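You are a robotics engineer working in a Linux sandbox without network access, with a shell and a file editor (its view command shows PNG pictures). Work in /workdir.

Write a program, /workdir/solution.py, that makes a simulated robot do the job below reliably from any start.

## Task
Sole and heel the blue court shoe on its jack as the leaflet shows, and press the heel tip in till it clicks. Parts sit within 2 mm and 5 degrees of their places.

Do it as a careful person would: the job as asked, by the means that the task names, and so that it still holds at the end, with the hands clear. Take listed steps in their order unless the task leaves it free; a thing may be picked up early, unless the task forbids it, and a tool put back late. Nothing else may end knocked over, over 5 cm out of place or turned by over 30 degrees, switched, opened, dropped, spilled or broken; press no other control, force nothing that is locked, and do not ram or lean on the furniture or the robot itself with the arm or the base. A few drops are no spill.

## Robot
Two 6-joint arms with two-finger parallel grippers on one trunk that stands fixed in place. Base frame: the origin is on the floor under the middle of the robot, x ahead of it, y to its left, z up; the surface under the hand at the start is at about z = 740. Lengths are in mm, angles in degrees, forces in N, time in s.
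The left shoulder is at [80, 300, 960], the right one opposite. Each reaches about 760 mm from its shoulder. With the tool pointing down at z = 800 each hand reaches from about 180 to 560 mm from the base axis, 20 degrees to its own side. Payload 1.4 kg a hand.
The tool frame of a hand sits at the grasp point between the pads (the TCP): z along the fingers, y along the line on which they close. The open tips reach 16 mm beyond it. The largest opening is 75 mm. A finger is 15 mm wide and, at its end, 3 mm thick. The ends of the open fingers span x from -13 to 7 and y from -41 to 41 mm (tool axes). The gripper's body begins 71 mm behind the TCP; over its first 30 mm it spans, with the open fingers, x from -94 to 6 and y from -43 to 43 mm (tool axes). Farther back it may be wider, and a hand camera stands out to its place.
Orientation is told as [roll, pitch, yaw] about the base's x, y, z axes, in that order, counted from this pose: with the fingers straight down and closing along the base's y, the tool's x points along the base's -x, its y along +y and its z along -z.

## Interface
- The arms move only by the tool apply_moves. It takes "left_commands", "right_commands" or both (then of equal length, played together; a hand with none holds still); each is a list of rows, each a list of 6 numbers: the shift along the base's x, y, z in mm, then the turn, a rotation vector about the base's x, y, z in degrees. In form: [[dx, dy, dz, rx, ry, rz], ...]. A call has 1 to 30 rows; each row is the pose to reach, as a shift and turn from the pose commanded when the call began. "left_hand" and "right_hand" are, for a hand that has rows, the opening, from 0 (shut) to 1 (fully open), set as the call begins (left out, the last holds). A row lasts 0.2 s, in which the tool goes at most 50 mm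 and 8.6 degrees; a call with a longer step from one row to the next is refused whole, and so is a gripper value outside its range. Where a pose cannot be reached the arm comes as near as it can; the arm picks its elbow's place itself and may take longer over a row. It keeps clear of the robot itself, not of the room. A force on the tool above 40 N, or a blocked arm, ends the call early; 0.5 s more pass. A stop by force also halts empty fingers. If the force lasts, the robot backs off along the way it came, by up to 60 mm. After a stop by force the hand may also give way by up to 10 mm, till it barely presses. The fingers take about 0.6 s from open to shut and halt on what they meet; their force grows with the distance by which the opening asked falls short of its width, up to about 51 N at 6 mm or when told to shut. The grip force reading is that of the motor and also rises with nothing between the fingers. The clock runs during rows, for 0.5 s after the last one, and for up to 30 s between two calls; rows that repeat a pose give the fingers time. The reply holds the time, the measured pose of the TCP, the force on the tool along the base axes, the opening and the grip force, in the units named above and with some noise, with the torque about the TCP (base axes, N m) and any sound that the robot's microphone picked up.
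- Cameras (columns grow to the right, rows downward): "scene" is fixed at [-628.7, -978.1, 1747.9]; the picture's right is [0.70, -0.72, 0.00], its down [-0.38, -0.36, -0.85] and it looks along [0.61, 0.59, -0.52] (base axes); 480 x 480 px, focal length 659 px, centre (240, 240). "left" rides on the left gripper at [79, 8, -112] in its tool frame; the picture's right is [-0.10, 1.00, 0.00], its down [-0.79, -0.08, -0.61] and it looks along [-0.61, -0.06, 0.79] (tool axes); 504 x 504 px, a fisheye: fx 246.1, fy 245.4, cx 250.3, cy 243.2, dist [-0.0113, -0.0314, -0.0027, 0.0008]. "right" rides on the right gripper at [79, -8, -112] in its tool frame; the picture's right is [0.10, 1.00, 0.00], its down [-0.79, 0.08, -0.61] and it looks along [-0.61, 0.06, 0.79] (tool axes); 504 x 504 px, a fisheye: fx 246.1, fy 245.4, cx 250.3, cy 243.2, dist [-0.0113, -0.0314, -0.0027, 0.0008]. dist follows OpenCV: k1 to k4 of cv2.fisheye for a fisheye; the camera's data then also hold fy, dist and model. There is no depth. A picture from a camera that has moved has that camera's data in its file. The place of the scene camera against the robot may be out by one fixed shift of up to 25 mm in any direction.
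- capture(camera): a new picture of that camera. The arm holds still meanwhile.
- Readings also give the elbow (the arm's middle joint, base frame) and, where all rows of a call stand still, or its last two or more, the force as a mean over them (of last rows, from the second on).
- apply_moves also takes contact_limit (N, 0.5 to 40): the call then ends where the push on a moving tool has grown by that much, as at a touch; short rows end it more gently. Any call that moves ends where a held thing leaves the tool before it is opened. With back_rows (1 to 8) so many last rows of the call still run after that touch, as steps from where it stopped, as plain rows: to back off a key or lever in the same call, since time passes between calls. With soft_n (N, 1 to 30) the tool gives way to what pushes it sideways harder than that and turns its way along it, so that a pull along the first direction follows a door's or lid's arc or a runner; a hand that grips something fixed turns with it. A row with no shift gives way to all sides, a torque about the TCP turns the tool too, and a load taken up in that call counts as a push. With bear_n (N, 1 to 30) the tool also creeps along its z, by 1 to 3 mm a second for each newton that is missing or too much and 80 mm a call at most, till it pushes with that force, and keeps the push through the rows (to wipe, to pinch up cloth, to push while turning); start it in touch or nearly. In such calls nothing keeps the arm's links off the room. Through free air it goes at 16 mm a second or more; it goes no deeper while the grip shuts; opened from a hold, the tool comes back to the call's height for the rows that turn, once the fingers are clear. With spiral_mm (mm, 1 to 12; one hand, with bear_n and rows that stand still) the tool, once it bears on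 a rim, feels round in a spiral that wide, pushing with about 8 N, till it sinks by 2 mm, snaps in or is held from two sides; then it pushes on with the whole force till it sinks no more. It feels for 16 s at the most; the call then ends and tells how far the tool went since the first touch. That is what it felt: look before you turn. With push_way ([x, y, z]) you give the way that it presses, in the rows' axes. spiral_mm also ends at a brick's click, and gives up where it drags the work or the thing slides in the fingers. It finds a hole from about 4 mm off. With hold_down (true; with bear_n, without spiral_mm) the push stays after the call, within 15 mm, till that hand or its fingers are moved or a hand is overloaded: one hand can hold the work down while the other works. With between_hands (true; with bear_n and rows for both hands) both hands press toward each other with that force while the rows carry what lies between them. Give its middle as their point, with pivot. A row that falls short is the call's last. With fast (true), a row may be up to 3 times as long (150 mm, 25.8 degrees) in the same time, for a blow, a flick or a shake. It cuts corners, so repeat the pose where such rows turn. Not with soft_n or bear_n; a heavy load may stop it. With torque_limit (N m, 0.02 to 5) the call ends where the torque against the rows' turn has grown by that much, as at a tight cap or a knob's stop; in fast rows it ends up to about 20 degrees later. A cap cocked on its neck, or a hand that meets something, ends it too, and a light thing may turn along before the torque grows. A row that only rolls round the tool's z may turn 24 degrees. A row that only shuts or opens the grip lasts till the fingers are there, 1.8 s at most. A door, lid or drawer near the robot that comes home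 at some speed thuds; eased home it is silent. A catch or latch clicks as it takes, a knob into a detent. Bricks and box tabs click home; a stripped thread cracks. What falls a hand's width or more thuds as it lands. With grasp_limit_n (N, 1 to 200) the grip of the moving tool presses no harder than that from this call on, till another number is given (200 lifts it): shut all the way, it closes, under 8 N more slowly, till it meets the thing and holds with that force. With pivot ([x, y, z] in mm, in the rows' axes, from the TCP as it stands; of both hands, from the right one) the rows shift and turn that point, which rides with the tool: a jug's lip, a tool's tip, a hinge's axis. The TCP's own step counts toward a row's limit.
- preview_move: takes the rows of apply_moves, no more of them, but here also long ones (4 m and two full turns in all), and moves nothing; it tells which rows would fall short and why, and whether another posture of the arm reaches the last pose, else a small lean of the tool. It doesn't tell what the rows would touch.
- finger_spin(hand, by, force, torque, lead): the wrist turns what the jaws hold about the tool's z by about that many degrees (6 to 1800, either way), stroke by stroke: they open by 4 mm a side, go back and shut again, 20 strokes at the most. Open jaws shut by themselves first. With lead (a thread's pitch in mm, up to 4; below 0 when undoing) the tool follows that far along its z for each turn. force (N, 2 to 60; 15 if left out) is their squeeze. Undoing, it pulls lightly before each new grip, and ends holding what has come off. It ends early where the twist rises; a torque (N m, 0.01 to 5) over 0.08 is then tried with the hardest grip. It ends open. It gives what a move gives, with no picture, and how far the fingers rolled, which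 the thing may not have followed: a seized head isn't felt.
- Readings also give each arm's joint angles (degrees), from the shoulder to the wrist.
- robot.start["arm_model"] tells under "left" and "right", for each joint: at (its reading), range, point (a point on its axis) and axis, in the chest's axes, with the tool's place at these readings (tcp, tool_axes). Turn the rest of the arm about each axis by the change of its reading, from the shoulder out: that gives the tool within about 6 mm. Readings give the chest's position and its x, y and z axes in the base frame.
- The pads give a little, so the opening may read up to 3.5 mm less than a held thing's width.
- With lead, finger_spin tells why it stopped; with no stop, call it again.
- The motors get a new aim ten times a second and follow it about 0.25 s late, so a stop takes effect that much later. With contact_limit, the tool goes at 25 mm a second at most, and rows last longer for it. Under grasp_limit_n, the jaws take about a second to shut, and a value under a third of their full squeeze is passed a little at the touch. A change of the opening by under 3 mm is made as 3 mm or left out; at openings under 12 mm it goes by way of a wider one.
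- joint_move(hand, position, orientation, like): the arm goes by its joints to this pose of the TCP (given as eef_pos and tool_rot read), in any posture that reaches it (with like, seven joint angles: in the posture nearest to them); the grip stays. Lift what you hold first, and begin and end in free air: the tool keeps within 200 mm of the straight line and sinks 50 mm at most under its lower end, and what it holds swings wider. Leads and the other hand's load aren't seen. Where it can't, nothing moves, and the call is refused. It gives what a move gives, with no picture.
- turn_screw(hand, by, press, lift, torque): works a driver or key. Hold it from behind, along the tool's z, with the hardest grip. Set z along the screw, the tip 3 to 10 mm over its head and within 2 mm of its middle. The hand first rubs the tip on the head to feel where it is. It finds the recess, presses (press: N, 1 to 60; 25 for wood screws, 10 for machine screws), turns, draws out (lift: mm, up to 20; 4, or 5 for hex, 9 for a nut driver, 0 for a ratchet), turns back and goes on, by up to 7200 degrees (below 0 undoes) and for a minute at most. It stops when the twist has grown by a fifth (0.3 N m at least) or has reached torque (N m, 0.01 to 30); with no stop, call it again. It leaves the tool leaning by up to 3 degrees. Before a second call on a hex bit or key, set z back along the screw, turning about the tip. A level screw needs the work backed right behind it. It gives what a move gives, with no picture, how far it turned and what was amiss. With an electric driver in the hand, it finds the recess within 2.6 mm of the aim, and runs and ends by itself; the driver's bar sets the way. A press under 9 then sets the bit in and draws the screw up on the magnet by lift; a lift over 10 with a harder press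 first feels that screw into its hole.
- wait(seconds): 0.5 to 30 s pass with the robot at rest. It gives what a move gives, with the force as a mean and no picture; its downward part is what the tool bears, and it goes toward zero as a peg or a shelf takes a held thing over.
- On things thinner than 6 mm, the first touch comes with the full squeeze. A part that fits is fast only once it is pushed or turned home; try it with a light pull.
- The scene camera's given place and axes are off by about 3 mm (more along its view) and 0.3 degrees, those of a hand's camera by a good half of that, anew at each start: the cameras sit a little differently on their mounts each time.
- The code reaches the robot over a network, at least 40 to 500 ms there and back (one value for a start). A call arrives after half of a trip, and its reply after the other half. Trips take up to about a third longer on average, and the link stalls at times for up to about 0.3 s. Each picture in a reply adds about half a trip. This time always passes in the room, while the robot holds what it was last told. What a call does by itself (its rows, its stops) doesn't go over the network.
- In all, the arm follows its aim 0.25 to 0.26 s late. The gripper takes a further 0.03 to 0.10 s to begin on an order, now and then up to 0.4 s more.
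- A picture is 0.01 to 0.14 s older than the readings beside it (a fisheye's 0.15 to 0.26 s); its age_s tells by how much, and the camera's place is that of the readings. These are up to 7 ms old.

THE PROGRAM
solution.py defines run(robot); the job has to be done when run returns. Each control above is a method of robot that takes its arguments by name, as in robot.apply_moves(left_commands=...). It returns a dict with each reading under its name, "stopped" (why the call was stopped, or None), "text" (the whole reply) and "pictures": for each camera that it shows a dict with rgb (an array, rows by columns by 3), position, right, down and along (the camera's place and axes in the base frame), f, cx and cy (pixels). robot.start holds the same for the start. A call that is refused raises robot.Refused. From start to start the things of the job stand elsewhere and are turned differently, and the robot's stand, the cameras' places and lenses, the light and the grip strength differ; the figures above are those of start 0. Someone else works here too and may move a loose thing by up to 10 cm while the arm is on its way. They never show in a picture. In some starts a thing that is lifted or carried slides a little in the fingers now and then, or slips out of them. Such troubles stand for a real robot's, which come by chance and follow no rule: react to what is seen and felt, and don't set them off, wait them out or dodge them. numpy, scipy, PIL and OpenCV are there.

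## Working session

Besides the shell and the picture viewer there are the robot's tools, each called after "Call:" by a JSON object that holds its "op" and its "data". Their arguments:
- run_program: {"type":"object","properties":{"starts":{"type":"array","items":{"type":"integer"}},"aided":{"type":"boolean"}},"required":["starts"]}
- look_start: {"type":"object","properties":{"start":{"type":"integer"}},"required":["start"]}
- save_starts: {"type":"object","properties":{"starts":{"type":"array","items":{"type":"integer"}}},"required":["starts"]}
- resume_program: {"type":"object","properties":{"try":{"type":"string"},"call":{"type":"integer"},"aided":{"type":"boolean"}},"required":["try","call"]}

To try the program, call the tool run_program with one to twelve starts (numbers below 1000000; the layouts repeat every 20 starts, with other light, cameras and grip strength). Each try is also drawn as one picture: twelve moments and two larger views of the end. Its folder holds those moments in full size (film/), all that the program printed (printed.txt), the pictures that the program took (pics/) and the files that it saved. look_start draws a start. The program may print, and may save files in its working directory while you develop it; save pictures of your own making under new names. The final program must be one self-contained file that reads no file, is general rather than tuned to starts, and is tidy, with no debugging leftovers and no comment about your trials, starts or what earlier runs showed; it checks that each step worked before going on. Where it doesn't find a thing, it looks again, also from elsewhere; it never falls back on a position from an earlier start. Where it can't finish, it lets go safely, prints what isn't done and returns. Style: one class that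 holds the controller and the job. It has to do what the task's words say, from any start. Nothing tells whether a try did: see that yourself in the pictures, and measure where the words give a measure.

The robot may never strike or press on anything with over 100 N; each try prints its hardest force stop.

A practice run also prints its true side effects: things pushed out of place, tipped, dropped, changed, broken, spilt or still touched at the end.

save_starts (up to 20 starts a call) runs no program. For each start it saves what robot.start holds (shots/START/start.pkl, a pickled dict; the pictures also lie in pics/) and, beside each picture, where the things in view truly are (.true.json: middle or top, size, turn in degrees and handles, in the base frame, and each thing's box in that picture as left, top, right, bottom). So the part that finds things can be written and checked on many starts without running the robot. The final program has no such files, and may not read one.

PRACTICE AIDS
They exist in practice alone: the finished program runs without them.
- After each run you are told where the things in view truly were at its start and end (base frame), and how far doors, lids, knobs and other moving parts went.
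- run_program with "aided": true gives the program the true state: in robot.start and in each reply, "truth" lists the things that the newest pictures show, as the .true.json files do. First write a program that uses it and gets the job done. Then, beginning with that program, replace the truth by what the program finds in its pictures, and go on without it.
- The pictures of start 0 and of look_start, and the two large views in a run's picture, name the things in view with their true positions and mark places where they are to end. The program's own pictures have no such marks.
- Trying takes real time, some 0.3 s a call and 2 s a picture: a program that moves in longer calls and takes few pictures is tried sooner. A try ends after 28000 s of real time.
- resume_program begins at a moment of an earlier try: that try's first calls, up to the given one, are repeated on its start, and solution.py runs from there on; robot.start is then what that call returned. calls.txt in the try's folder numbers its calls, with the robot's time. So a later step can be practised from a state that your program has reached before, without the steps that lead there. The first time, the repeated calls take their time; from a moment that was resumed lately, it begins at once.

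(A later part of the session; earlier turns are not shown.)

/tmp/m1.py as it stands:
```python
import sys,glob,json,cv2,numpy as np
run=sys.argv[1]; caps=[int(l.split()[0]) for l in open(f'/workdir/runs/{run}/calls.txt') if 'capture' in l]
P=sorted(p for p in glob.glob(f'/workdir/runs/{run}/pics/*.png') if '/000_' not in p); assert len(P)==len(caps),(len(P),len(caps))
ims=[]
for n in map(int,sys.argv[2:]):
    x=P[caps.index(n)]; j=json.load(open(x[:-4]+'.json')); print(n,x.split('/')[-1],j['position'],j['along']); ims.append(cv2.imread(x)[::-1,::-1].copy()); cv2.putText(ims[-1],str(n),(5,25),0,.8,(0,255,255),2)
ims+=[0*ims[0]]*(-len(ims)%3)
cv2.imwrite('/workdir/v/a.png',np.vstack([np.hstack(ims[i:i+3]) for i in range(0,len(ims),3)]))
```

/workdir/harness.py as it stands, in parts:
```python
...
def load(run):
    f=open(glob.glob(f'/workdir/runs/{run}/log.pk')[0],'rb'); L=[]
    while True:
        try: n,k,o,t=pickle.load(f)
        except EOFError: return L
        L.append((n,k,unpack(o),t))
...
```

Call:
{"op": "run_program", "data": {"starts": [402,405,408,409,410,414,415,417,419,401,418,406], "aided": false}}

```text
start 402: the program ran to its end; ended at 812 s after 411 calls; force stops 0; side effects: none; picture: runs/028_start402/film.png
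truly, at the start (base frame, mm): steel shank middle [500.0, 305.0, 779.0], turned -177.0 degrees; leather sole middle [464.0, 224.0, 782.0], turned -177.0 degrees; cork filler middle [389.0, -41.0, 759.0], turned 179.0 degrees; rubber tread middle [519.0, -42.0, 760.0], turned 179.0 degrees; block heel middle [571.0, -199.0, 756.0], turned 7.0 degrees; heel plate middle [455.0, -129.0, 759.0], turned 179.0 degrees; heel tip middle [326.0, -113.0, 748.0], turned 78.0 degrees; black strap end middle [374.0, -314.0, 746.0], turned -90.0 degrees; white strap end middle [397.0, -254.0, 746.0], turned -90.0 degrees; sole rest middle [463.0, 250.0, 770.0], turned -177.0 degrees; black strap middle [485.0, -314.0, 743.0]; white strap middle [485.0, -255.0, 744.0]; cork sandal sole middle [485.0, -419.0, 760.0], turned 0.0 degrees; white strap end middle [573.0, -254.0, 746.0], turned -90.0 degrees; black strap end middle [596.0, -314.0, 746.0], turned -90.0 degrees; tagged party shoe middle [440.0, 500.0, 760.0], turned -2.0 degrees
truly, at the end (base frame, mm): leather sole middle [475.0, 70.0, 869.0], turned 180.0 degrees; rubber tread middle [402.0, 72.0, 893.0], turned 179.0 degrees; block heel middle [670.0, -198.0, 756.0], turned 5.0 degrees; heel plate middle [455.0, -129.0, 759.0], turned 179.0 degrees; heel tip middle [326.0, -113.0, 748.0], turned 78.0 degrees; black strap end middle [374.0, -314.0, 746.0], turned -90.0 degrees; tagged party shoe middle [440.0, 500.0, 760.0], turned -2.0 degrees; cork sandal sole middle [485.0, -419.0, 760.0], turned 0.0 degrees; pink shoe box right inner wall middle [248.0, 526.0, 741.0], turned to 0.0 degrees (shut 90.0, open 0.0); white strap end middle [397.0, -254.0, 746.0], turned -90.0 degrees; black strap middle [485.0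, -314.0, 743.0]; sole rest middle [463.0, 249.0, 770.0], turned -177.0 degrees; white strap middle [485.0, -255.0, 744.0]; black strap end middle [596.0, -314.0, 746.0], turned -90.0 degrees; white strap end middle [573.0, -254.0, 746.0], turned -90.0 degrees; unsoled court shoe middle [475.0, 71.0, 830.0], turned 180.0 degrees
truly, parts that move: pink shoe box right inner wall turns from 90 (shut) to 0 (open) degrees: 0 at the start, 0 to 0 on the way, 0 at the end; pink shoe box right wall top turns from 90 (shut) to 0 (open) degrees: 0 at the start, 0 to 0 on the way, 0 at the end; pink shoe box right back ear turns from 90 (shut) to 0 (open) degrees: 0 at the start, 0 to 0 on the way, 0 at the end; pink shoe box right outer wall turns from 90 (shut) to 0 (open) degrees: 0 at the start, 0 to 0 on the way, 0 at the end; pink shoe box right lid wing turns from 90 (shut) to 0 (open) degrees: 0 at the start, 0 to 0 on the way, 0 at the end
The heel is nowhere to be seen.
Not done: heel, plate, tip.

start 405: the program ran to its end; ended at 651 s after 387 calls; force stops 0; side effects: none; picture: runs/028_start405/film.png
truly, at the start (base frame, mm): steel shank middle [411.0, 176.0, 779.0], turned 175.0 degrees; leather sole middle [365.0, 101.0, 782.0], turned 175.0 degrees; cork filler middle [297.0, -139.0, 759.0], turned 179.0 degrees; rubber tread middle [427.0, -142.0, 760.0], turned 179.0 degrees; block heel middle [437.0, -231.0, 764.0], turned 179.0 degrees; heel plate middle [362.0, -229.0, 759.0], turned 179.0 degrees; heel tip middle [255.0, -231.0, 756.0], turned 87.0 degrees; white strap middle [385.0, -355.0, 744.0]; white strap end middle [473.0, -354.0, 746.0], turned -90.0 degrees; tagged party shoe middle [340.0, 400.0, 760.0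], turned -2.0 degrees; white strap end middle [297.0, -354.0, 746.0], turned -90.0 degrees; black strap middle [385.0, -414.0, 743.0]; parts board middle [364.0, -181.0, 752.0], turned -91.0 degrees; black strap end middle [496.0, -414.0, 746.0], turned -90.0 degrees; black strap end middle [274.0, -414.0, 746.0], turned -90.0 degrees; sole rest middle [367.0, 127.0, 770.0], turned 175.0 degrees
truly, at the end (base frame, mm): leather sole middle [375.0, -29.0, 869.0], turned -180.0 degrees; rubber tread middle [301.0, -27.0, 892.0], turned -179.0 degrees; block heel middle [466.0, -30.0, 867.0], turned -180.0 degrees; heel plate middle [467.0, -30.0, 884.0], turned 179.0 degrees; heel tip middle [466.0, -30.0, 884.0], turned 180.0 degrees; tagged party shoe middle [340.0, 400.0, 760.0], turned -2.0 degrees; black strap end middle [274.0, -414.0, 746.0], turned -90.0 degrees; white strap end middle [297.0, -354.0, 746.0], turned -90.0 degrees; black strap middle [385.0, -414.0, 743.0]; white strap middle [385.0, -355.0, 744.0]; cork sandal sole middle [385.0, -519.0, 760.0], turned 0.0 degrees; white strap end middle [473.0, -354.0, 746.0], turned -90.0 degrees; black strap end middle [496.0, -414.0, 746.0], turned -90.0 degrees; parts board middle [364.0, -178.0, 752.0], turned -92.0 degrees; pattern card middle [614.0, -520.0, 860.0], turned -90.0 degrees; sole rest middle [367.0, 126.0, 770.0], turned 175.0 degrees
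truly, parts that move: pink shoe box right lid wing turns from 90 (shut) to 0 (open) degrees: 0 at the start, 0 to 0 on the way, 0 at the end; pink shoe box tuck flap turns from 90 (shut) to 0 (open) degrees: -0 at the start, -0 to -0 on the way, -0 at the end; pink shoe box right back ear turns from 90 (shut) to 0 (open) degrees: 0 at the start, 0 to 0 on the way, 0 at the end; pink shoe box right inner wall turns from 90 (shut) to 0 (open) degrees: 0 at the start, 0 to 0 on the way, 0 at the end; pink shoe box right wall top turns from 90 (shut) to 0 (open) degrees: 0 at the start, 0 to 0 on the way, 0 at the end; pink shoe box right outer wall turns from 90 (shut) to 0 (open) degrees: 0 at the start, 0 to 0 on the way, 0 at the end; pink shoe box lid turns from 90 (shut) to 0 (open) degrees: -0 at the start, -0 to -0 on the way, -0 at the end
The shoe is soled and heeled, and the tip has clicked home.

start 408: the program ran to its end; ended at 716 s after 444 calls; force stops 0; side effects: none; picture: runs/028_start408/film.png
truly, at the start (base frame, mm): steel shank middle [448.0, 190.0, 779.0], turned -179.0 degrees; leather sole middle [410.0, 111.0, 782.0], turned -179.0 degrees; cork filler middle [357.0, -148.0, 759.0], turned 180.0 degrees; rubber tread middle [487.0, -148.0, 760.0], turned 180.0 degrees; block heel middle [448.0, -319.0, 756.0], turned 97.0 degrees; heel plate middle [424.0, -236.0, 759.0], turned 180.0 degrees; heel tip middle [362.0, -310.0, 750.0], turned 6.0 degrees; white strap middle [435.0, -355.0, 744.0]; white strap end middle [347.0, -354.0, 746.0], turned -90.0 degrees; tagged party shoe middle [390.0, 400.0, 760.0], turned -2.0 degrees; parts board middle [425.0, -188.0, 752.0], turned -90.0 degrees; black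 strap middle [435.0, -414.0, 743.0]; white strap end middle [523.0, -354.0, 746.0], turned -90.0 degrees; black strap end middle [324.0, -414.0, 746.0], turned -90.0 degrees; sole rest middle [410.0, 136.0, 770.0], turned -179.0 degrees; cork sandal sole middle [435.0, -519.0, 760.0], turned 0.0 degrees
truly, at the end (base frame, mm): leather sole middle [426.0, -30.0, 869.0], turned 179.0 degrees; rubber tread middle [352.0, -28.0, 893.0], turned 179.0 degrees; block heel middle [516.0, -32.0, 867.0], turned 179.0 degrees; heel plate middle [517.0, -32.0, 884.0], turned 179.0 degrees; heel tip middle [516.0, -32.0, 884.0], turned -180.0 degrees; black strap end middle [324.0, -414.0, 746.0], turned -90.0 degrees; tagged party shoe middle [390.0, 400.0, 760.0], turned -2.0 degrees; white strap end middle [347.0, -354.0, 746.0], turned -90.0 degrees; black strap middle [435.0, -414.0, 743.0]; white strap middle [435.0, -355.0, 744.0]; cork sandal sole middle [435.0, -519.0, 760.0], turned 0.0 degrees; pink shoe box right lid wing middle [399.0, 514.0, 741.0], turned to 0.0 degrees (shut 90.0, open 0.0); white strap end middle [523.0, -354.0, 746.0], turned -90.0 degrees; parts board middle [425.0, -188.0, 752.0], turned -90.0 degrees; pink shoe box back wall middle [298.0, 635.0, 741.0], turned to -0.0 degrees (shut 90.0, open 0.0); pink shoe box lid middle [397.0, 635.0, 741.0], turned to -0.0 degrees (shut 90.0, open 0.0)
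truly, parts that move: pink shoe box right lid wing turns from 90 (shut) to 0 (open) degrees: 0 at the start, 0 to 0 on the way, 0 at the end; pink shoe box back wall turns from 90 (shut) to 0 (open) degrees: -0 at the start, -0 to -0 on the way, -0 at the end; pink shoe box lid turns from 90 (shut) to 0 (open) degrees: -0 at the start, -0 to -0 on the way, -0 at the end; pink shoe box right back ear turns from 90 (shut) to 0 (open) degrees: 0 at the start, 0 to 0 on the way, 0 at the end; pink shoe box right inner wall turns from 90 (shut) to 0 (open) degrees: 0 at the start, 0 to 0 on the way, 0 at the end; pink shoe box right wall top turns from 90 (shut) to 0 (open) degrees: 0 at the start, 0 to 0 on the way, 0 at the end; pink shoe box right outer wall turns from 90 (shut) to 0 (open) degrees: 0 at the start, 0 to 0 on the way, 0 at the end
Trying again: the shank has left the fingers.
Trying again: the sole has left the fingers.
The shoe is soled and heeled, and the tip has clicked home.

start 409: the program ran to its end; ended at 687 s after 370 calls; force stops 0; side effects: none; picture: runs/028_start409/film.png
truly, at the start (base frame, mm): steel shank middle [459.0, 324.0, 779.0], turned -178.0 degrees; leather sole middle [423.0, 244.0, 782.0], turned -178.0 degrees; cork filler middle [357.0, 2.0, 759.0], turned -180.0 degrees; rubber tread middle [487.0, 2.0, 760.0], turned -180.0 degrees; block heel middle [367.0, -151.0, 756.0], turned -99.0 degrees; heel plate middle [424.0, -86.0, 759.0], turned -180.0 degrees; heel tip middle [325.0, -61.0, 757.0], turned 8.0 degrees; sole rest middle [422.0, 269.0, 770.0], turned -178.0 degrees; cork sandal sole middle [435.0, -369.0, 760.0], turned 0.0 degrees; black strap middle [435.0, -264.0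, 743.0]; black strap end middle [324.0, -264.0, 746.0], turned -90.0 degrees; white strap middle [435.0, -205.0, 744.0]; white strap end middle [347.0, -204.0, 746.0], turned -90.0 degrees; unsoled court shoe middle [425.0, 121.0, 830.0], turned -180.0 degrees; black strap end middle [546.0, -264.0, 746.0], turned -90.0 degrees; white strap end middle [523.0, -204.0, 746.0], turned -90.0 degrees
truly, at the end (base frame, mm): leather sole middle [425.0, 120.0, 869.0], turned 179.0 degrees; rubber tread middle [351.0, 122.0, 893.0], turned 180.0 degrees; block heel middle [516.0, 118.0, 867.0], turned 179.0 degrees; heel plate middle [517.0, 118.0, 885.0], turned 179.0 degrees; heel tip middle [516.0, 117.0, 884.0], turned 179.0 degrees; cork sandal sole middle [435.0, -369.0, 760.0], turned 0.0 degrees; black strap end middle [324.0, -264.0, 746.0], turned -90.0 degrees; sole rest middle [422.0, 269.0, 770.0], turned -178.0 degrees; tagged party shoe middle [390.0, 550.0, 760.0], turned -2.0 degrees; black strap middle [435.0, -264.0, 743.0]; white strap end middle [347.0, -204.0, 746.0], turned -90.0 degrees; white strap middle [435.0, -205.0, 744.0]; pink shoe box right inner wall middle [198.0, 576.0, 741.0], turned to 0.0 degrees (shut 90.0, open 0.0); unsoled court shoe middle [425.0, 121.0, 830.0], turned 179.0 degrees; black strap end middle [546.0, -264.0, 746.0], turned -90.0 degrees; pink shoe box right wall top middle [198.0, 610.0, 741.0], turned to 0.0 degrees (shut 90.0, open 0.0)
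truly, parts that move: pink shoe box right lid wing turns from 90 (shut) to 0 (open) degrees: 0 at the start, 0 to 0 on the way, 0 at the end; pink shoe box right inner wall turns from 90 (shut) to 0 (open) degrees: 0 at the start, 0 to 0 on the way, 0 at the end; pink shoe box right wall top turns from 90 (shut) to 0 (open) degrees: 0 at the start, 0 to 0 on the way, 0 at the end; pink shoe box right back ear turns from 90 (shut) to 0 (open) degrees: 0 at the start, 0 to 0 on the way, 0 at the end
Trying again: the shank has left the fingers.
The shoe is soled and heeled, and the tip has clicked home.

start 410: the program ran to its end; ended at 674 s after 369 calls; force stops 0; side effects: none; picture: runs/028_start410/film.png
truly, at the start (base frame, mm): steel shank middle [397.0, 199.0, 779.0], turned -175.0 degrees; leather sole middle [366.0, 117.0, 782.0], turned -175.0 degrees; cork filler middle [307.0, -148.0, 759.0], turned 180.0 degrees; rubber tread middle [437.0, -148.0, 760.0], turned 180.0 degrees; block heel middle [310.0, -305.0, 756.0], turned -1.0 degrees; heel plate middle [374.0, -236.0, 759.0], turned 180.0 degrees; heel tip middle [323.0, -223.0, 757.0], turned -96.0 degrees; white strap middle [385.0, -355.0, 744.0]; white strap end middle [473.0, -354.0, 746.0], turned -90.0 degrees; tagged party shoe middle [340.0, 400.0, 760.0], turned -2.0 degrees; white strap end middle [297.0, -354.0, 746.0], turned -90.0 degrees; parts board middle [375.0, -188.0, 752.0], turned -90.0 degrees; black strap middle [385.0, -414.0, 743.0]; black strap end middle [496.0, -414.0, 746.0], turned -90.0 degrees; sole rest middle [363.0, 142.0, 770.0], turned -175.0 degrees; black strap end middle [274.0, -414.0, 746.0], turned -90.0 degrees
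truly, at the end (base frame, mm): leather sole middle [376.0, -29.0, 869.0], turned 180.0 degrees; rubber tread middle [302.0, -27.0, 892.0], turned 180.0 degrees; block heel middle [466.0, -30.0, 867.0], turned 180.0 degrees; heel plate middle [466.0, -30.0, 884.0], turned 180.0 degrees; heel tip middle [466.0, -30.0, 884.0], turned 180.0 degrees; tagged party shoe middle [340.0, 400.0, 760.0], turned -2.0 degrees; black strap middle [385.0, -414.0, 743.0]; white strap end middle [297.0, -354.0, 746.0], turned -90.0 degrees; black strap end middle [274.0, -414.0, 746.0], turned -90.0 degrees; white strap middle [385.0, -355.0, 744.0]; cork sandal sole middle [385.0, -519.0, 760.0], turned 0.0 degrees; white strap end middle [473.0, -354.0, 746.0], turned -90.0 degrees; black strap end middle [496.0, -414.0, 746.0], turned -90.0 degrees; parts board middle [375.0, -188.0, 752.0], turned -90.0 degrees; pattern card middle [614.0, -520.0, 860.0], turned -90.0 degrees; sole rest middle [364.0, 139.0, 770.0], turned -175.0 degrees
truly, parts that move: pink shoe box right lid wing turns from 90 (shut) to 0 (open) degrees: 0 at the start, 0 to 0 on the way, 0 at the end; pink shoe box lid turns from 90 (shut) to 0 (open) degrees: -0 at the start, -0 to -0 on the way, -0 at the end; pink shoe box tuck flap turns from 90 (shut) to 0 (open) degrees: -0 at the start, -0 to -0 on the way, -0 at the end; pink shoe box right back ear turns from 90 (shut) to 0 (open) degrees: 0 at the start, 0 to 0 on the way, 0 at the end; pink shoe box right inner wall turns from 90 (shut) to 0 (open) degrees: 0 at the start, 0 to 0 on the way, 0 at the end; pink shoe box right outer wall turns from 90 (shut) to 0 (open) degrees: 0 at the start, 0 to 0 on the way, 0 at the end; pink shoe box right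 wall top turns from 90 (shut) to 0 (open) degrees: 0 at the start, 0 to 0 on the way, 0 at the end
The shoe is soled and heeled, and the tip has clicked home.

start 414: the program ran to its end; ended at 564 s after 361 calls; force stops 0; side effects: none; picture: runs/028_start414/film.png
truly, at the start (base frame, mm): steel shank middle [443.0, 331.0, 779.0], turned -171.0 degrees; leather sole middle [416.0, 248.0, 782.0], turned -171.0 degrees; cork filler middle [355.0, 21.0, 759.0], turned 178.0 degrees; rubber tread middle [484.0, 16.0, 760.0], turned 178.0 degrees; block heel middle [435.0, -158.0, 756.0], turned 84.0 degrees; heel plate middle [419.0, -70.0, 759.0], turned 178.0 degrees; heel tip middle [360.0, -107.0, 750.0], turned 121.0 degrees; sole rest middle [412.0, 273.0, 770.0], turned -171.0 degrees; cork sandal sole middle [435.0, -369.0, 760.0], turned 0.0 degrees; black strap middle [435.0, -264.0, 743.0]; black strap end middle [324.0, -264.0, 746.0], turned -90.0 degrees; white strap middle [435.0, -205.0, 744.0]; white strap end middle [347.0, -204.0, 746.0], turned -90.0 degrees; unsoled court shoe middle [425.0, 121.0, 830.0], turned -180.0 degrees; black strap end middle [546.0, -264.0, 746.0], turned -90.0 degrees; white strap end middle [523.0, -204.0, 746.0], turned -90.0 degrees
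truly, at the end (base frame, mm): leather sole middle [425.0, 121.0, 869.0], turned -180.0 degrees; rubber tread middle [351.0, 122.0, 892.0], turned -179.0 degrees; block heel middle [516.0, 121.0, 867.0], turned -180.0 degrees; heel plate middle [517.0, 121.0, 884.0], turned -180.0 degrees; heel tip middle [516.0, 121.0, 884.0], turned 180.0 degrees; cork sandal sole middle [435.0, -369.0, 760.0], turned 0.0 degrees; black strap end middle [324.0, -264.0, 746.0], turned -90.0 degrees; sole rest middle [412.0, 273.0, 770.0], turned -171.0 degrees; tagged party shoe middle [390.0, 550.0, 760.0], turned -2.0 degrees; black strap middle [435.0, -264.0, 743.0]; white strap end middle [347.0, -204.0, 746.0], turned -90.0 degrees; white strap middle [435.0, -205.0, 744.0]; pink shoe box right inner wall middle [198.0, 576.0, 741.0], turned to 0.0 degrees (shut 90.0, open 0.0); unsoled court shoe middle [425.0, 121.0, 830.0], turned -180.0 degrees; black strap end middle [546.0, -264.0, 746.0], turned -90.0 degrees; pink shoe box right back ear middle [297.0, 649.0, 741.0], turned to 0.0 degrees (shut 90.0, open 0.0)
truly, parts that move: pink shoe box right inner wall turns from 90 (shut) to 0 (open) degrees: 0 at the start, 0 to 0 on the way, 0 at the end; pink shoe box right wall top turns from 90 (shut) to 0 (open) degrees: 0 at the start, 0 to 0 on the way, 0 at the end; pink shoe box right back ear turns from 90 (shut) to 0 (open) degrees: 0 at the start, 0 to 0 on the way, 0 at the end; pink shoe box right lid wing turns from 90 (shut) to 0 (open) degrees: 0 at the start, 0 to 0 on the way, 0 at the end
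The shoe is soled and heeled, and the tip has clicked home.

start 415: the program ran to its end; ended at 705 s after 407 calls; force stops 0; side effects: none; picture: runs/028_start415/film.png
truly, at the start (base frame, mm): steel shank middle [515.0, 323.0, 779.0], turned 180.0 degrees; leather sole middle [475.0, 245.0, 782.0], turned 180.0 degrees; cork filler middle [384.0, 14.0, 759.0], turned -179.0 degrees; rubber tread middle [514.0, 17.0, 760.0], turned -179.0 degrees; block heel middle [528.0, -71.0, 764.0], turned -179.0 degrees; heel plate middle [453.0, -72.0, 759.0], turned -179.0 degrees; heel tip middle [462.0, -154.0, 748.0], turned 99.0 degrees; black strap end middle [374.0, -264.0, 746.0], turned -90.0 degrees; sole rest middle [475.0, 270.0, 770.0], turned -180.0 degrees; white strap end middle [397.0, -204.0, 746.0], turned -90.0 degrees; black strap middle [485.0, -264.0, 743.0]; cork sandal sole middle [485.0, -369.0, 760.0], turned 0.0 degrees; white strap middle [485.0, -205.0, 744.0]; unsoled court shoe middle [475.0, 121.0, 830.0], turned -180.0 degrees; white strap end middle [573.0, -204.0, 746.0], turned -90.0 degrees; black strap end middle [596.0, -264.0, 746.0], turned -90.0 degrees
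truly, at the end (base frame, mm): leather sole middle [476.0, 121.0, 869.0], turned -180.0 degrees; rubber tread middle [402.0, 122.0, 892.0], turned -180.0 degrees; block heel middle [566.0, 120.0, 867.0], turned 180.0 degrees; heel plate middle [567.0, 120.0, 884.0], turned 180.0 degrees; heel tip middle [566.0, 120.0, 884.0], turned -180.0 degrees; cork sandal sole middle [485.0, -369.0, 760.0], turned 0.0 degrees; black strap end middle [374.0, -264.0, 746.0], turned -90.0 degrees; tagged party shoe middle [440.0, 550.0, 760.0], turned -2.0 degrees; black strap middle [485.0, -264.0, 743.0]; white strap end middle [397.0, -204.0, 746.0], turned -90.0 degrees; sole rest middle [477.0, 269.0, 770.0], turned 179.0 degrees; white strap middle [485.0, -205.0, 744.0]; unsoled court shoe middle [475.0, 121.0, 830.0], turned -180.0 degrees; black strap end middle [596.0, -264.0, 746.0], turned -90.0 degrees; white strap end middle [573.0, -204.0, 746.0], turned -90.0 degrees; pattern card middle [714.0, -370.0, 860.0], turned -90.0 degrees
truly, parts that move: pink shoe box right lid wing turns from 90 (shut) to 0 (open) degrees: 0 at the start, 0 to 0 on the way, 0 at the end; pink shoe box right inner wall turns from 90 (shut) to 0 (open) degrees: 0 at the start, 0 to 0 on the way, 0 at the end; pink shoe box right wall top turns from 90 (shut) to 0 (open) degrees: 0 at the start, 0 to 0 on the way, 0 at the end
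Trying again: the plate does not seem to sit right.
The shoe is soled and heeled, and the tip has clicked home.

start 417: the program ran to its end; ended at 798 s after 480 calls; force stops 0; side effects: none; picture: runs/028_start417/film.png
truly, at the start (base frame, mm): steel shank middle [458.0, 230.0, 779.0], turned 173.0 degrees; leather sole middle [409.0, 157.0, 782.0], turned 173.0 degrees; cork filler middle [357.0, -98.0, 759.0], turned -180.0 degrees; rubber tread middle [487.0, -98.0, 760.0], turned -180.0 degrees; block heel middle [499.0, -186.0, 764.0], turned 180.0 degrees; heel plate middle [424.0, -186.0, 759.0], turned 180.0 degrees; heel tip middle [532.0, -268.0, 748.0], turned -42.0 degrees; white strap middle [435.0, -305.0, 744.0]; white strap end middle [347.0, -304.0, 746.0], turned -90.0 degrees; black strap middle [435.0, -364.0, 743.0]; black strap end middle [324.0, -364.0, 746.0], turned -90.0 degrees; sole rest middle [412.0, 182.0, 770.0], turned 173.0 degrees; white strap end middle [523.0, -304.0, 746.0], turned -90.0 degrees; tagged party shoe middle [390.0, 450.0, 760.0], turned -2.0 degrees; black strap end middle [546.0, -364.0, 746.0], turned -90.0 degrees; parts board middle [425.0, -138.0, 752.0], turned -90.0 degrees
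truly, at the end (base frame, mm): leather sole middle [425.0, 20.0, 869.0], turned -180.0 degrees; rubber tread middle [352.0, 22.0, 892.0], turned -180.0 degrees; block heel middle [516.0, 20.0, 867.0], turned -180.0 degrees; heel plate middle [517.0, 20.0, 884.0], turned -180.0 degrees; heel tip middle [516.0, 20.0, 884.0], turned 180.0 degrees; tagged party shoe middle [390.0, 450.0, 760.0], turned -2.0 degrees; black strap end middle [324.0, -364.0, 746.0], turned -90.0 degrees; cork sandal sole middle [435.0, -469.0, 760.0], turned 0.0 degrees; white strap end middle [347.0, -304.0, 746.0], turned -90.0 degrees; black strap middle [435.0, -364.0, 743.0]; white strap middle [435.0, -305.0, 744.0]; pink shoe box right back ear middle [297.0, 549.0, 741.0], turned to 0.0 degrees (shut 90.0, open 0.0); pink shoe box right inner wall middle [198.0, 476.0, 741.0], turned to 0.0 degrees (shut 90.0, open 0.0); pink shoe box right lid wing middle [399.0, 564.0, 741.0], turned to 0.0 degrees (shut 90.0, open 0.0); pink shoe box right wall top middle [198.0, 510.0, 741.0], turned to 0.0 degrees (shut 90.0, open 0.0); white strap end middle [523.0, -304.0, 746.0], turned -90.0 degrees
truly, parts that move: pink shoe box right back ear turns from 90 (shut) to 0 (open) degrees: 0 at the start, 0 to 0 on the way, 0 at the end; pink shoe box right inner wall turns from 90 (shut) to 0 (open) degrees: 0 at the start, 0 to 0 on the way, 0 at the end; pink shoe box right lid wing turns from 90 (shut) to 0 (open) degrees: 0 at the start, 0 to 0 on the way, 0 at the end; pink shoe box right wall top turns from 90 (shut) to 0 (open) degrees: 0 at the start, 0 to 0 on the way, 0 at the end; pink shoe box right outer wall turns from 90 (shut) to 0 (open) degrees: 0 at the start, 0 to 0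 on the way, 0 at the end
Trying again: the cork has left the fingers.
Trying again: the cork has left the fingers.
The shoe is soled and heeled, and the tip has clicked home.

start 419: the program ran to its end; ended at 688 s after 392 calls; force stops 0; side effects: none; picture: runs/028_start419/film.png
truly, at the start (base frame, mm): steel shank middle [405.0, 190.0, 779.0], turned 176.0 degrees; leather sole middle [359.0, 115.0, 782.0], turned 176.0 degrees; cork filler middle [299.0, -129.0, 759.0], turned 176.0 degrees; rubber tread middle [429.0, -137.0, 760.0], turned 176.0 degrees; block heel middle [435.0, -226.0, 764.0], turned 176.0 degrees; heel plate middle [361.0, -221.0, 759.0], turned 176.0 degrees; heel tip middle [332.0, -314.0, 748.0], turned -70.0 degrees; white strap middle [385.0, -355.0, 744.0]; white strap end middle [473.0, -354.0, 746.0], turned -90.0 degrees; tagged party shoe middle [340.0, 400.0, 760.0], turned -2.0 degrees; white strap end middle [297.0, -354.0, 746.0], turned -90.0 degrees; black strap middle [385.0, -414.0, 743.0]; parts board middle [365.0, -173.0, 752.0], turned -94.0 degrees; black strap end middle [496.0, -414.0, 746.0], turned -90.0 degrees; sole rest middle [361.0, 140.0, 770.0], turned 176.0 degrees; black strap end middle [274.0, -414.0, 746.0], turned -90.0 degrees
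truly, at the end (base frame, mm): leather sole middle [376.0, -30.0, 869.0], turned 180.0 degrees; rubber tread middle [302.0, -28.0, 893.0], turned 180.0 degrees; block heel middle [466.0, -30.0, 867.0], turned 180.0 degrees; heel plate middle [467.0, -31.0, 884.0], turned 180.0 degrees; heel tip middle [466.0, -31.0, 884.0], turned -180.0 degrees; tagged party shoe middle [340.0, 400.0, 760.0], turned -2.0 degrees; white strap end middle [297.0, -354.0, 746.0], turned -90.0 degrees; black strap middle [385.0, -414.0, 743.0]; black strap end middle [274.0, -414.0, 746.0], turned -90.0 degrees; white strap middle [385.0, -355.0, 744.0]; cork sandal sole middle [385.0, -519.0, 760.0], turned 0.0 degrees; pink shoe box right lid wing middle [349.0, 514.0, 741.0], turned to 0.0 degrees (shut 90.0, open 0.0); white strap end middle [473.0, -354.0, 746.0], turned -90.0 degrees; black strap end middle [496.0, -414.0, 746.0], turned -90.0 degrees; parts board middle [364.0, -173.0, 752.0], turned -94.0 degrees; pink shoe box lid middle [347.0, 635.0, 741.0], turned to -0.0 degrees (shut 90.0, open 0.0)
truly, parts that move: pink shoe box right lid wing turns from 90 (shut) to 0 (open) degrees: 0 at the start, 0 to 0 on the way, 0 at the end; pink shoe box right back ear turns from 90 (shut) to 0 (open) degrees: 0 at the start, 0 to 0 on the way, 0 at the end; pink shoe box right outer wall turns from 90 (shut) to 0 (open) degrees: 0 at the start, 0 to 0 on the way, 0 at the end; pink shoe box lid turns from 90 (shut) to 0 (open) degrees: -0 at the start, -0 to -0 on the way, -0 at the end; pink shoe box right inner wall turns from 90 (shut) to 0 (open) degrees: 0 at the start, 0 to 0 on the way, 0 at the end; pink shoe box right wall top turns from 90 (shut) to 0 (open) degrees: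 0 at the start, 0 to 0 on the way, 0 at the end
Trying again: the heel has left the fingers.
The shoe is soled and heeled, and the tip has clicked home.

start 401: the program ran to its end; ended at 557 s after 344 calls; force stops 0; side effects: none; picture: runs/028_start401/film.png
truly, at the start (base frame, mm): steel shank middle [412.0, 174.0, 779.0], turned 177.0 degrees; leather sole middle [369.0, 97.0, 782.0], turned 177.0 degrees; cork filler middle [301.0, -170.0, 759.0], turned 175.0 degrees; rubber tread middle [431.0, -180.0, 760.0], turned 175.0 degrees; block heel middle [435.0, -269.0, 764.0], turned 175.0 degrees; heel plate middle [361.0, -263.0, 759.0], turned 175.0 degrees; heel tip middle [248.0, -245.0, 755.0], turned -47.0 degrees; white strap middle [385.0, -355.0, 744.0]; white strap end middle [473.0, -354.0, 746.0], turned -90.0 degrees; parts board middle [366.0, -215.0, 752.0], turned -95.0 degrees; tagged party shoe middle [340.0, 400.0, 760.0], turned -2.0 degrees; white strap end middle [297.0, -354.0, 746.0], turned -90.0 degrees; black strap middle [385.0, -414.0, 743.0]; black strap end middle [496.0, -414.0, 746.0], turned -90.0 degrees; black strap end middle [274.0, -414.0, 746.0], turned -90.0 degrees; sole rest middle [370.0, 122.0, 770.0], turned 177.0 degrees
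truly, at the end (base frame, mm): leather sole middle [375.0, -30.0, 869.0], turned -180.0 degrees; rubber tread middle [301.0, -28.0, 892.0], turned 180.0 degrees; block heel middle [466.0, -30.0, 867.0], turned -180.0 degrees; heel plate middle [467.0, -30.0, 884.0], turned -180.0 degrees; heel tip middle [466.0, -30.0, 884.0], turned 179.0 degrees; tagged party shoe middle [340.0, 400.0, 760.0], turned -2.0 degrees; white strap end middle [297.0, -354.0, 746.0], turned -90.0 degrees; black strap end middle [274.0, -414.0, 746.0], turned -90.0 degrees; black strap middle [385.0, -414.0, 743.0]; white strap middle [385.0, -355.0, 744.0]; cork sandal sole middle [385.0, -519.0, 760.0], turned 0.0 degrees; pink shoe box right lid wing middle [349.0, 514.0, 741.0], turned to 0.0 degrees (shut 90.0, open 0.0); pink shoe box right back ear middle [247.0, 499.0, 741.0], turned to 0.0 degrees (shut 90.0, open 0.0); white strap end middle [473.0, -354.0, 746.0], turned -90.0 degrees; black strap end middle [496.0, -414.0, 746.0], turned -90.0 degrees; parts board middle [366.0, -215.0, 752.0], turned -95.0 degrees
truly, parts that move: pink shoe box right lid wing turns from 90 (shut) to 0 (open) degrees: 0 at the start, 0 to 0 on the way, 0 at the end; pink shoe box right back ear turns from 90 (shut) to 0 (open) degrees: 0 at the start, 0 to 0 on the way, 0 at the end; pink shoe box lid turns from 90 (shut) to 0 (open) degrees: -0 at the start, -0 to -0 on the way, -0 at the end; pink shoe box back wall turns from 90 (shut) to 0 (open) degrees: -0 at the start, -0 to -0 on the way, -0 at the end; pink shoe box right inner wall turns from 90 (shut) to 0 (open) degrees: 0 at the start, 0 to 0 on the way, 0 at the end; pink shoe box right wall top turns from 90 (shut) to 0 (open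) degrees: 0 at the start, 0 to 0 on the way, 0 at the end; pink shoe box right outer wall turns from 90 (shut) to 0 (open) degrees: 0 at the start, 0 to 0 on the way, 0 at the end
The shoe is soled and heeled, and the tip has clicked home.

start 418: the program ran to its end; ended at 464 s after 234 calls; force stops 0; side effects: none; picture: runs/028_start418/film.png
truly, at the start (base frame, mm): steel shank middle [554.0, 200.0, 779.0], turned -178.0 degrees; leather sole middle [517.0, 120.0, 782.0], turned -178.0 degrees; cork filler middle [448.0, -134.0, 759.0], turned -178.0 degrees; rubber tread middle [578.0, -130.0, 760.0], turned -178.0 degrees; block heel middle [606.0, -294.0, 756.0], turned 66.0 degrees; heel plate middle [518.0, -220.0, 759.0], turned -178.0 degrees; heel tip middle [446.0, -331.0, 748.0], turned -91.0 degrees; white strap end middle [476.0, -352.0, 746.0], turned -91.0 degrees; black strap end middle [424.0, -414.0, 746.0], turned -90.0 degrees; tagged party shoe middle [490.0, 400.0, 760.0], turned -2.0 degrees; pink shoe box right inner wall middle [298.0, 426.0, 741.0], turned to 0.0 degrees (shut 90.0, open 0.0); white strap middle [564.0, -354.0, 744.0]; parts board middle [517.0, -172.0, 752.0], turned -88.0 degrees; black strap middle [535.0, -414.0, 743.0]; pink shoe box right wall top middle [298.0, 460.0, 741.0], turned to 0.0 degrees (shut 90.0, open 0.0); sole rest middle [516.0, 145.0, 770.0], turned -178.0 degrees
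truly, at the end (base frame, mm): steel shank middle [565.0, -31.0, 864.0], turned 180.0 degrees; leather sole middle [517.0, 120.0, 782.0], turned -178.0 degrees; cork filler middle [457.0, -182.0, 754.0], turned -169.0 degrees; rubber tread middle [578.0, -130.0, 760.0], turned -178.0 degrees; block heel middle [606.0, -294.0, 756.0], turned 66.0 degrees; heel plate middle [518.0, -220.0, 759.0], turned -178.0 degrees; heel tip middle [446.0, -331.0, 748.0], turned -91.0 degrees; pink shoe box right inner wall middle [298.0, 426.0, 741.0], turned to 0.0 degrees (shut 90.0, open 0.0); black strap end middle [424.0, -414.0, 746.0], turned -90.0 degrees; tagged party shoe middle [490.0, 400.0, 760.0], turned -2.0 degrees; white strap end middle [476.0, -352.0, 746.0], turned -91.0 degrees; black strap middle [535.0, -414.0, 743.0]; pink shoe box right lid wing middle [499.0, 514.0, 741.0], turned to 0.0 degrees (shut 90.0, open 0.0); cork sandal sole middle [535.0, -519.0, 760.0], turned 0.0 degrees; white strap middle [564.0, -354.0, 744.0]; pink shoe box back wall middle [398.0, 635.0, 741.0], turned to -0.0 degrees (shut 90.0, open 0.0)
truly, parts that move: pink shoe box right inner wall turns from 90 (shut) to 0 (open) degrees: 0 at the start, 0 to 0 on the way, 0 at the end; pink shoe box right wall top turns from 90 (shut) to 0 (open) degrees: 0 at the start, 0 to 0 on the way, 0 at the end; pink shoe box right lid wing turns from 90 (shut) to 0 (open) degrees: 0 at the start, 0 to 0 on the way, 0 at the end; pink shoe box right back ear turns from 90 (shut) to 0 (open) degrees: 0 at the start, 0 to 0 on the way, 0 at the end; pink shoe box right outer wall turns from 90 (shut) to 0 (open) degrees: 0 at the start, 0 to 0 on the way, 0 at the end; pink shoe box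 right front ear turns from 90 (shut) to 0 (open) degrees: -0 at the start, -0 to -0 on the way, -0 at the end; pink shoe box back wall turns from 90 (shut) to 0 (open) degrees: -0 at the start, -0 to -0 on the way, -0 at the end
Trying again: the shank is not seen where it was.
Trying again: the cork has left the fingers.
Trying again: the cork had to be raked clear.
Trying again: the cork had to be raked clear.
Trying again: no hand can take the cork.
Trying again: no hand can take the cork.
Trying again: no hand can take the cork.
Trying again: no hand can take the cork.
Trying again: no hand can take the cork.
Trying again: no hand can take the cork.
Trying again: no hand can take the cork.
Trying again: no hand can take the cork.
Trying again: no hand can take the cork.
Trying again: no hand can take the cork.
Trying again: no hand can take the cork.
Not done: cork, sole, tread, heel, plate, tip.

start 406: the program ran to its end; ended at 828 s after 443 calls; force stops 0; side effects: none; picture: runs/028_start406/film.png
truly, at the start (base frame, mm): steel shank middle [553.0, 273.0, 779.0], turned -176.0 degrees; leather sole middle [520.0, 192.0, 782.0], turned -176.0 degrees; cork filler middle [452.0, -28.0, 759.0], turned 176.0 degrees; rubber tread middle [582.0, -36.0, 760.0], turned 176.0 degrees; block heel middle [463.0, -206.0, 756.0], turned 54.0 degrees; heel plate middle [513.0, -120.0, 759.0], turned 176.0 degrees; heel tip middle [560.0, -213.0, 748.0], turned 70.0 degrees; black strap end middle [424.0, -314.0, 746.0], turned -90.0 degrees; white strap end middle [447.0, -254.0, 746.0], turned -90.0 degrees; black strap middle [535.0, -314.0, 743.0]; sole rest middle [518.0, 217.0, 770.0], turned -176.0 degrees; white strap middle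 [535.0, -255.0, 744.0]; cork sandal sole middle [535.0, -419.0, 760.0], turned 0.0 degrees; tagged party shoe middle [490.0, 500.0, 760.0], turned -2.0 degrees; white strap end middle [623.0, -254.0, 746.0], turned -90.0 degrees; unsoled court shoe middle [525.0, 71.0, 830.0], turned -180.0 degrees
truly, at the end (base frame, mm): leather sole middle [526.0, 71.0, 869.0], turned -180.0 degrees; rubber tread middle [452.0, 72.0, 892.0], turned -180.0 degrees; block heel middle [616.0, 70.0, 867.0], turned -180.0 degrees; heel plate middle [616.0, 70.0, 884.0], turned 180.0 degrees; heel tip middle [616.0, 70.0, 884.0], turned 179.0 degrees; black strap end middle [424.0, -314.0, 746.0], turned -90.0 degrees; pink shoe box right inner wall middle [298.0, 526.0, 741.0], turned to 0.0 degrees (shut 90.0, open 0.0); tagged party shoe middle [490.0, 500.0, 760.0], turned -2.0 degrees; pink shoe box right wall top middle [298.0, 560.0, 741.0], turned to 0.0 degrees (shut 90.0, open 0.0); white strap end middle [447.0, -254.0, 746.0], turned -90.0 degrees; cork sandal sole middle [535.0, -419.0, 760.0], turned 0.0 degrees; pink shoe box right outer wall middle [298.0, 595.0, 741.0], turned to 0.0 degrees (shut 90.0, open 0.0); pink shoe box right back ear middle [397.0, 599.0, 741.0], turned to 0.0 degrees (shut 90.0, open 0.0); black strap middle [535.0, -314.0, 743.0]; pink shoe box right front ear middle [198.0, 599.0, 741.0], turned to -0.0 degrees (shut 90.0, open 0.0); white strap middle [535.0, -255.0, 744.0]
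truly, parts that move: pink shoe box right inner wall turns from 90 (shut) to 0 (open) degrees: 0 at the start, 0 to 0 on the way, 0 at the end; pink shoe box right front ear turns from 90 (shut) to 0 (open) degrees: -0 at the start, -0 to -0 on the way, -0 at the end; pink shoe box right lid wing turns from 90 (shut) to 0 (open) degrees: 0 at the start, 0 to 0 on the way, 0 at the end; pink shoe box right wall top turns from 90 (shut) to 0 (open) degrees: 0 at the start, 0 to 0 on the way, 0 at the end; pink shoe box right outer wall turns from 90 (shut) to 0 (open) degrees: 0 at the start, 0 to 0 on the way, 0 at the end; pink shoe box right back ear turns from 90 (shut) to 0 (open) degrees: 0 at the start, 0 to 0 on the way, 0 at the end
The shoe is soled and heeled, and the tip has clicked home.
```

View /workdir/runs/028_start402/film.png

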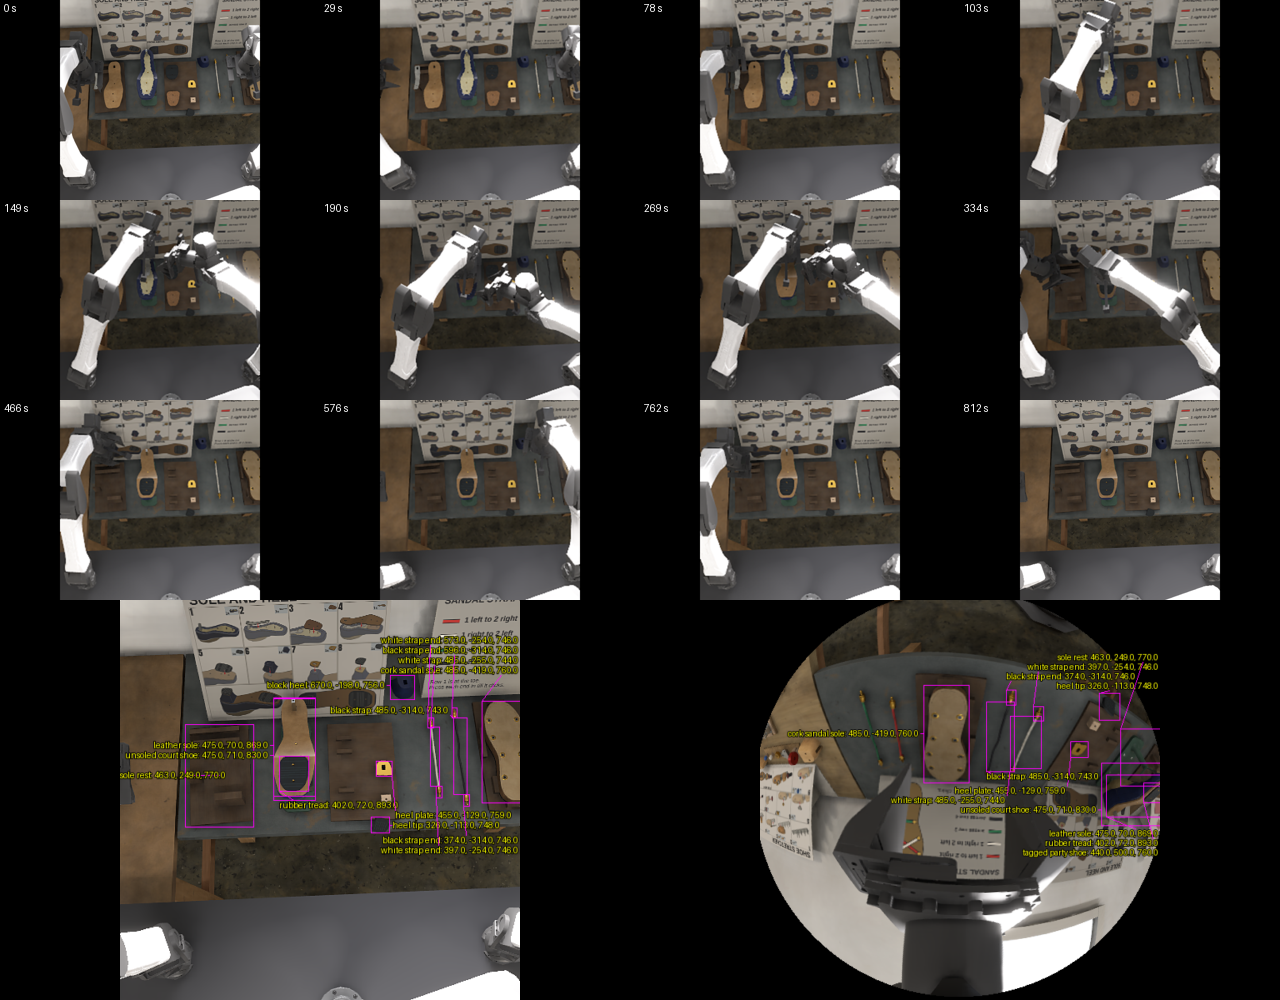

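```bash
cd /workdir; cp solution.py /tmp/solution_028.py; rm -rf /tmp/src_028; cp -r src /tmp/src_028; cat > /tmp/cl.py <<'E'
import json,glob,sys
run,a,b=sys.argv[1],int(sys.argv[2]),int(sys.argv[3])
P=sorted(p for p in glob.glob(f'/workdir/runs/{run}/pics/*.json') if '/000_' not in p)
L=[l.split() for l in open(f'/workdir/runs/{run}/calls.txt')]
caps=[l[:2] for l in L if 'capture' in l]
print(' | '.join('%s %ss %s %s'%(c[0],c[1].split('.')[0],p.split('_')[-1][0],' '.join('%d'%v for v in json.load(open(p))['position'])) for c,p in list(zip(caps,P)) if a<=int(c[0])<=b))
E
python3 /tmp/cl.py 028_start402 15 36; python3 /tmp/cl.py 028_start402 205 270; python3 /tmp/cl.py 028_start418 100 234
```

```text
15 23s l 450 317 941 | 17 28s l 470 354 981 | 21 36s r 398 -6 1091 | 23 41s r 424 -61 1009 | 25 44s r 333 51 1028 | 27 47s r 427 -63 990 | 29 51s r 328 -39 951 | 31 53s r 414 -168 961 | 33 65s r 417 -150 959 | 36 75s l 405 315 894
205 312s r 406 -40 877 | 207 316s r 286 74 1011 | 210 324s l 462 204 1078 | 211 325s r 286 75 997 | 213 326s l 462 204 1078 | 214 326s r 288 74 989 | 219 336s l 463 204 1078 | 220 337s r 288 74 987 | 222 339s l 463 204 1078 | 223 339s r 288 74 980 | 225 340s l 463 204 1078 | 226 341s r 291 75 986 | 229 344s l 463 203 1078 | 230 345s r 290 74 1020 | 233 353s r 526 -178 898 | 235 359s r 547 -297 854 | 237 363s r 464 -204 865 | 239 372s r 514 -210 967 | 241 374s r 469 -121 931 | 243 376s r 498 -251 980 | 245 388s r 494 -265 955 | 247 390s r 464 -193 928 | 249 394s r 455 -354 949 | 251 404s r 512 -114 980 | 253 405s r 480 -33 959 | 255 407s r 465 -204 951 | 257 413s r 375 -252 971 | 259 416s r 300 -155 911 | 261 419s r 348 -335 938 | 263 427s r 321 -125 974 | 265 429s r 332 -34 942 | 267 432s r 340 -207 943 | 269 440s r 503 -1 969
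100 171s l 398 -15 969 | 101 172s r 467 -130 1020 | 104 180s r 349 -160 902 | 106 183s r 349 -150 885 | 109 187s r 349 -138 871 | 112 192s r 350 -138 861 | 118 202s r 393 -140 985 | 120 204s r 350 -53 925 | 122 206s r 357 -216 957 | 124 216s r 416 -171 918 | 126 221s r 462 -250 860 | 128 225s r 355 -181 860 | 129 231s r 355 -181 860 | 132 238s r 278 -157 835 | 134 241s r 293 -151 820 | 136 244s r 303 -150 810 | 141 254s r 399 -160 908 | 143 259s r 444 -263 876 | 145 264s r 364 -164 880 | 146 268s r 363 -164 880 | 149 275s r 277 -165 825 | 151 278s r 294 -161 812 | 153 281s r 304 -160 803 | 158 291s r 403 -183 913 | 160 294s r 460 -272 853 | 162 297s r 359 -197 890 | 163 302s r 359 -197 890 | 165 304s r 427 -177 926 | 167 308s r 435 -302 869 | 169 311s r 360 -207 872 | 170 315s r 360 -207 872 | 172 318s r 409 -176 898 | 174 322s r 430 -295 864 | 176 325s r 368 -179 883 | 177 329s r 368 -179 883 | 179 333s r 420 -182 924 | 181 339s r 463 -293 862 | 183 343s r 356 -192 872 | 184 348s r 356 -192 872 | 186 350s r 425 -187 911 | 188 354s r 447 -264 877 | 190 358s r 374 -197 859 | 191 362s r 374 -197 859 | 193 367s r 436 -171 919 | 195 372s r 455 -287 859 | 197 376s r 355 -186 877 | 198 380s r 355 -186 877 | 200 385s r 425 -174 918 | 202 392s r 453 -290 875 | 204 396s r 353 -162 869 | 205 400s r 352 -162 869 | 207 404s r 409 -164 915 | 209 408s r 433 -281 868 | 211 411s r 349 -168 868 | 212 415s r 349 -168 868 | 214 420s r 432 -190 930 | 216 425s r 447 -301 867 | 218 429s r 355 -159 876 | 219 433s r 354 -159 876 | 221 435s r 422 -167 910 | 223 439s r 467 -284 875 | 225 443s r 348 -196 865 | 226 448s r 348 -196 865 | 228 450s r 414 -189 905 | 230 454s r 458 -271 848 | 232 456s r 362 -212 861 | 233 460s r 362 -212 861
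```

```bash
cd /workdir; python3 /tmp/m1.py 028_start402 33 205 233 235 239 245; cp v/a.png v/b.png;  python3 /tmp/m1.py 028_start418 112 124 136 143 153 165
```

```text
33 041_right.png [417.1, -150.2, 959.8] [0.5009, -0.0162, -0.8653]
205 237_right.png [406.8, -40.0, 877.4] [0.8915, 0.0071, -0.4531]
233 268_right.png [526.1, -178.0, 898.1] [0.3378, -0.6888, -0.6414]
235 270_right.png [547.4, -297.5, 854.4] [0.1286, 0.9868, -0.0983]
239 274_right.png [514.2, -210.8, 967.3] [0.1171, -0.4429, -0.8889]
245 281_right.png [494.9, -265.8, 955.1] [0.3602, -0.3942, -0.8455]
112 134_right.png [350.0, -138.2, 861.5] [0.8149, 0.0872, -0.573]
124 148_right.png [416.6, -171.7, 918.5] [0.744, -0.2566, -0.6169]
136 162_right.png [303.2, -150.8, 810.7] [0.9707, 0.2389, -0.0267]
143 170_right.png [444.7, -263.6, 876.5] [-0.1249, 0.9453, -0.3016]
153 181_right.png [304.6, -160.8, 803.3] [0.9646, 0.2633, -0.0132]
165 195_right.png [427.6, -177.0, 926.2] [0.451, -0.2736, -0.8496]
```

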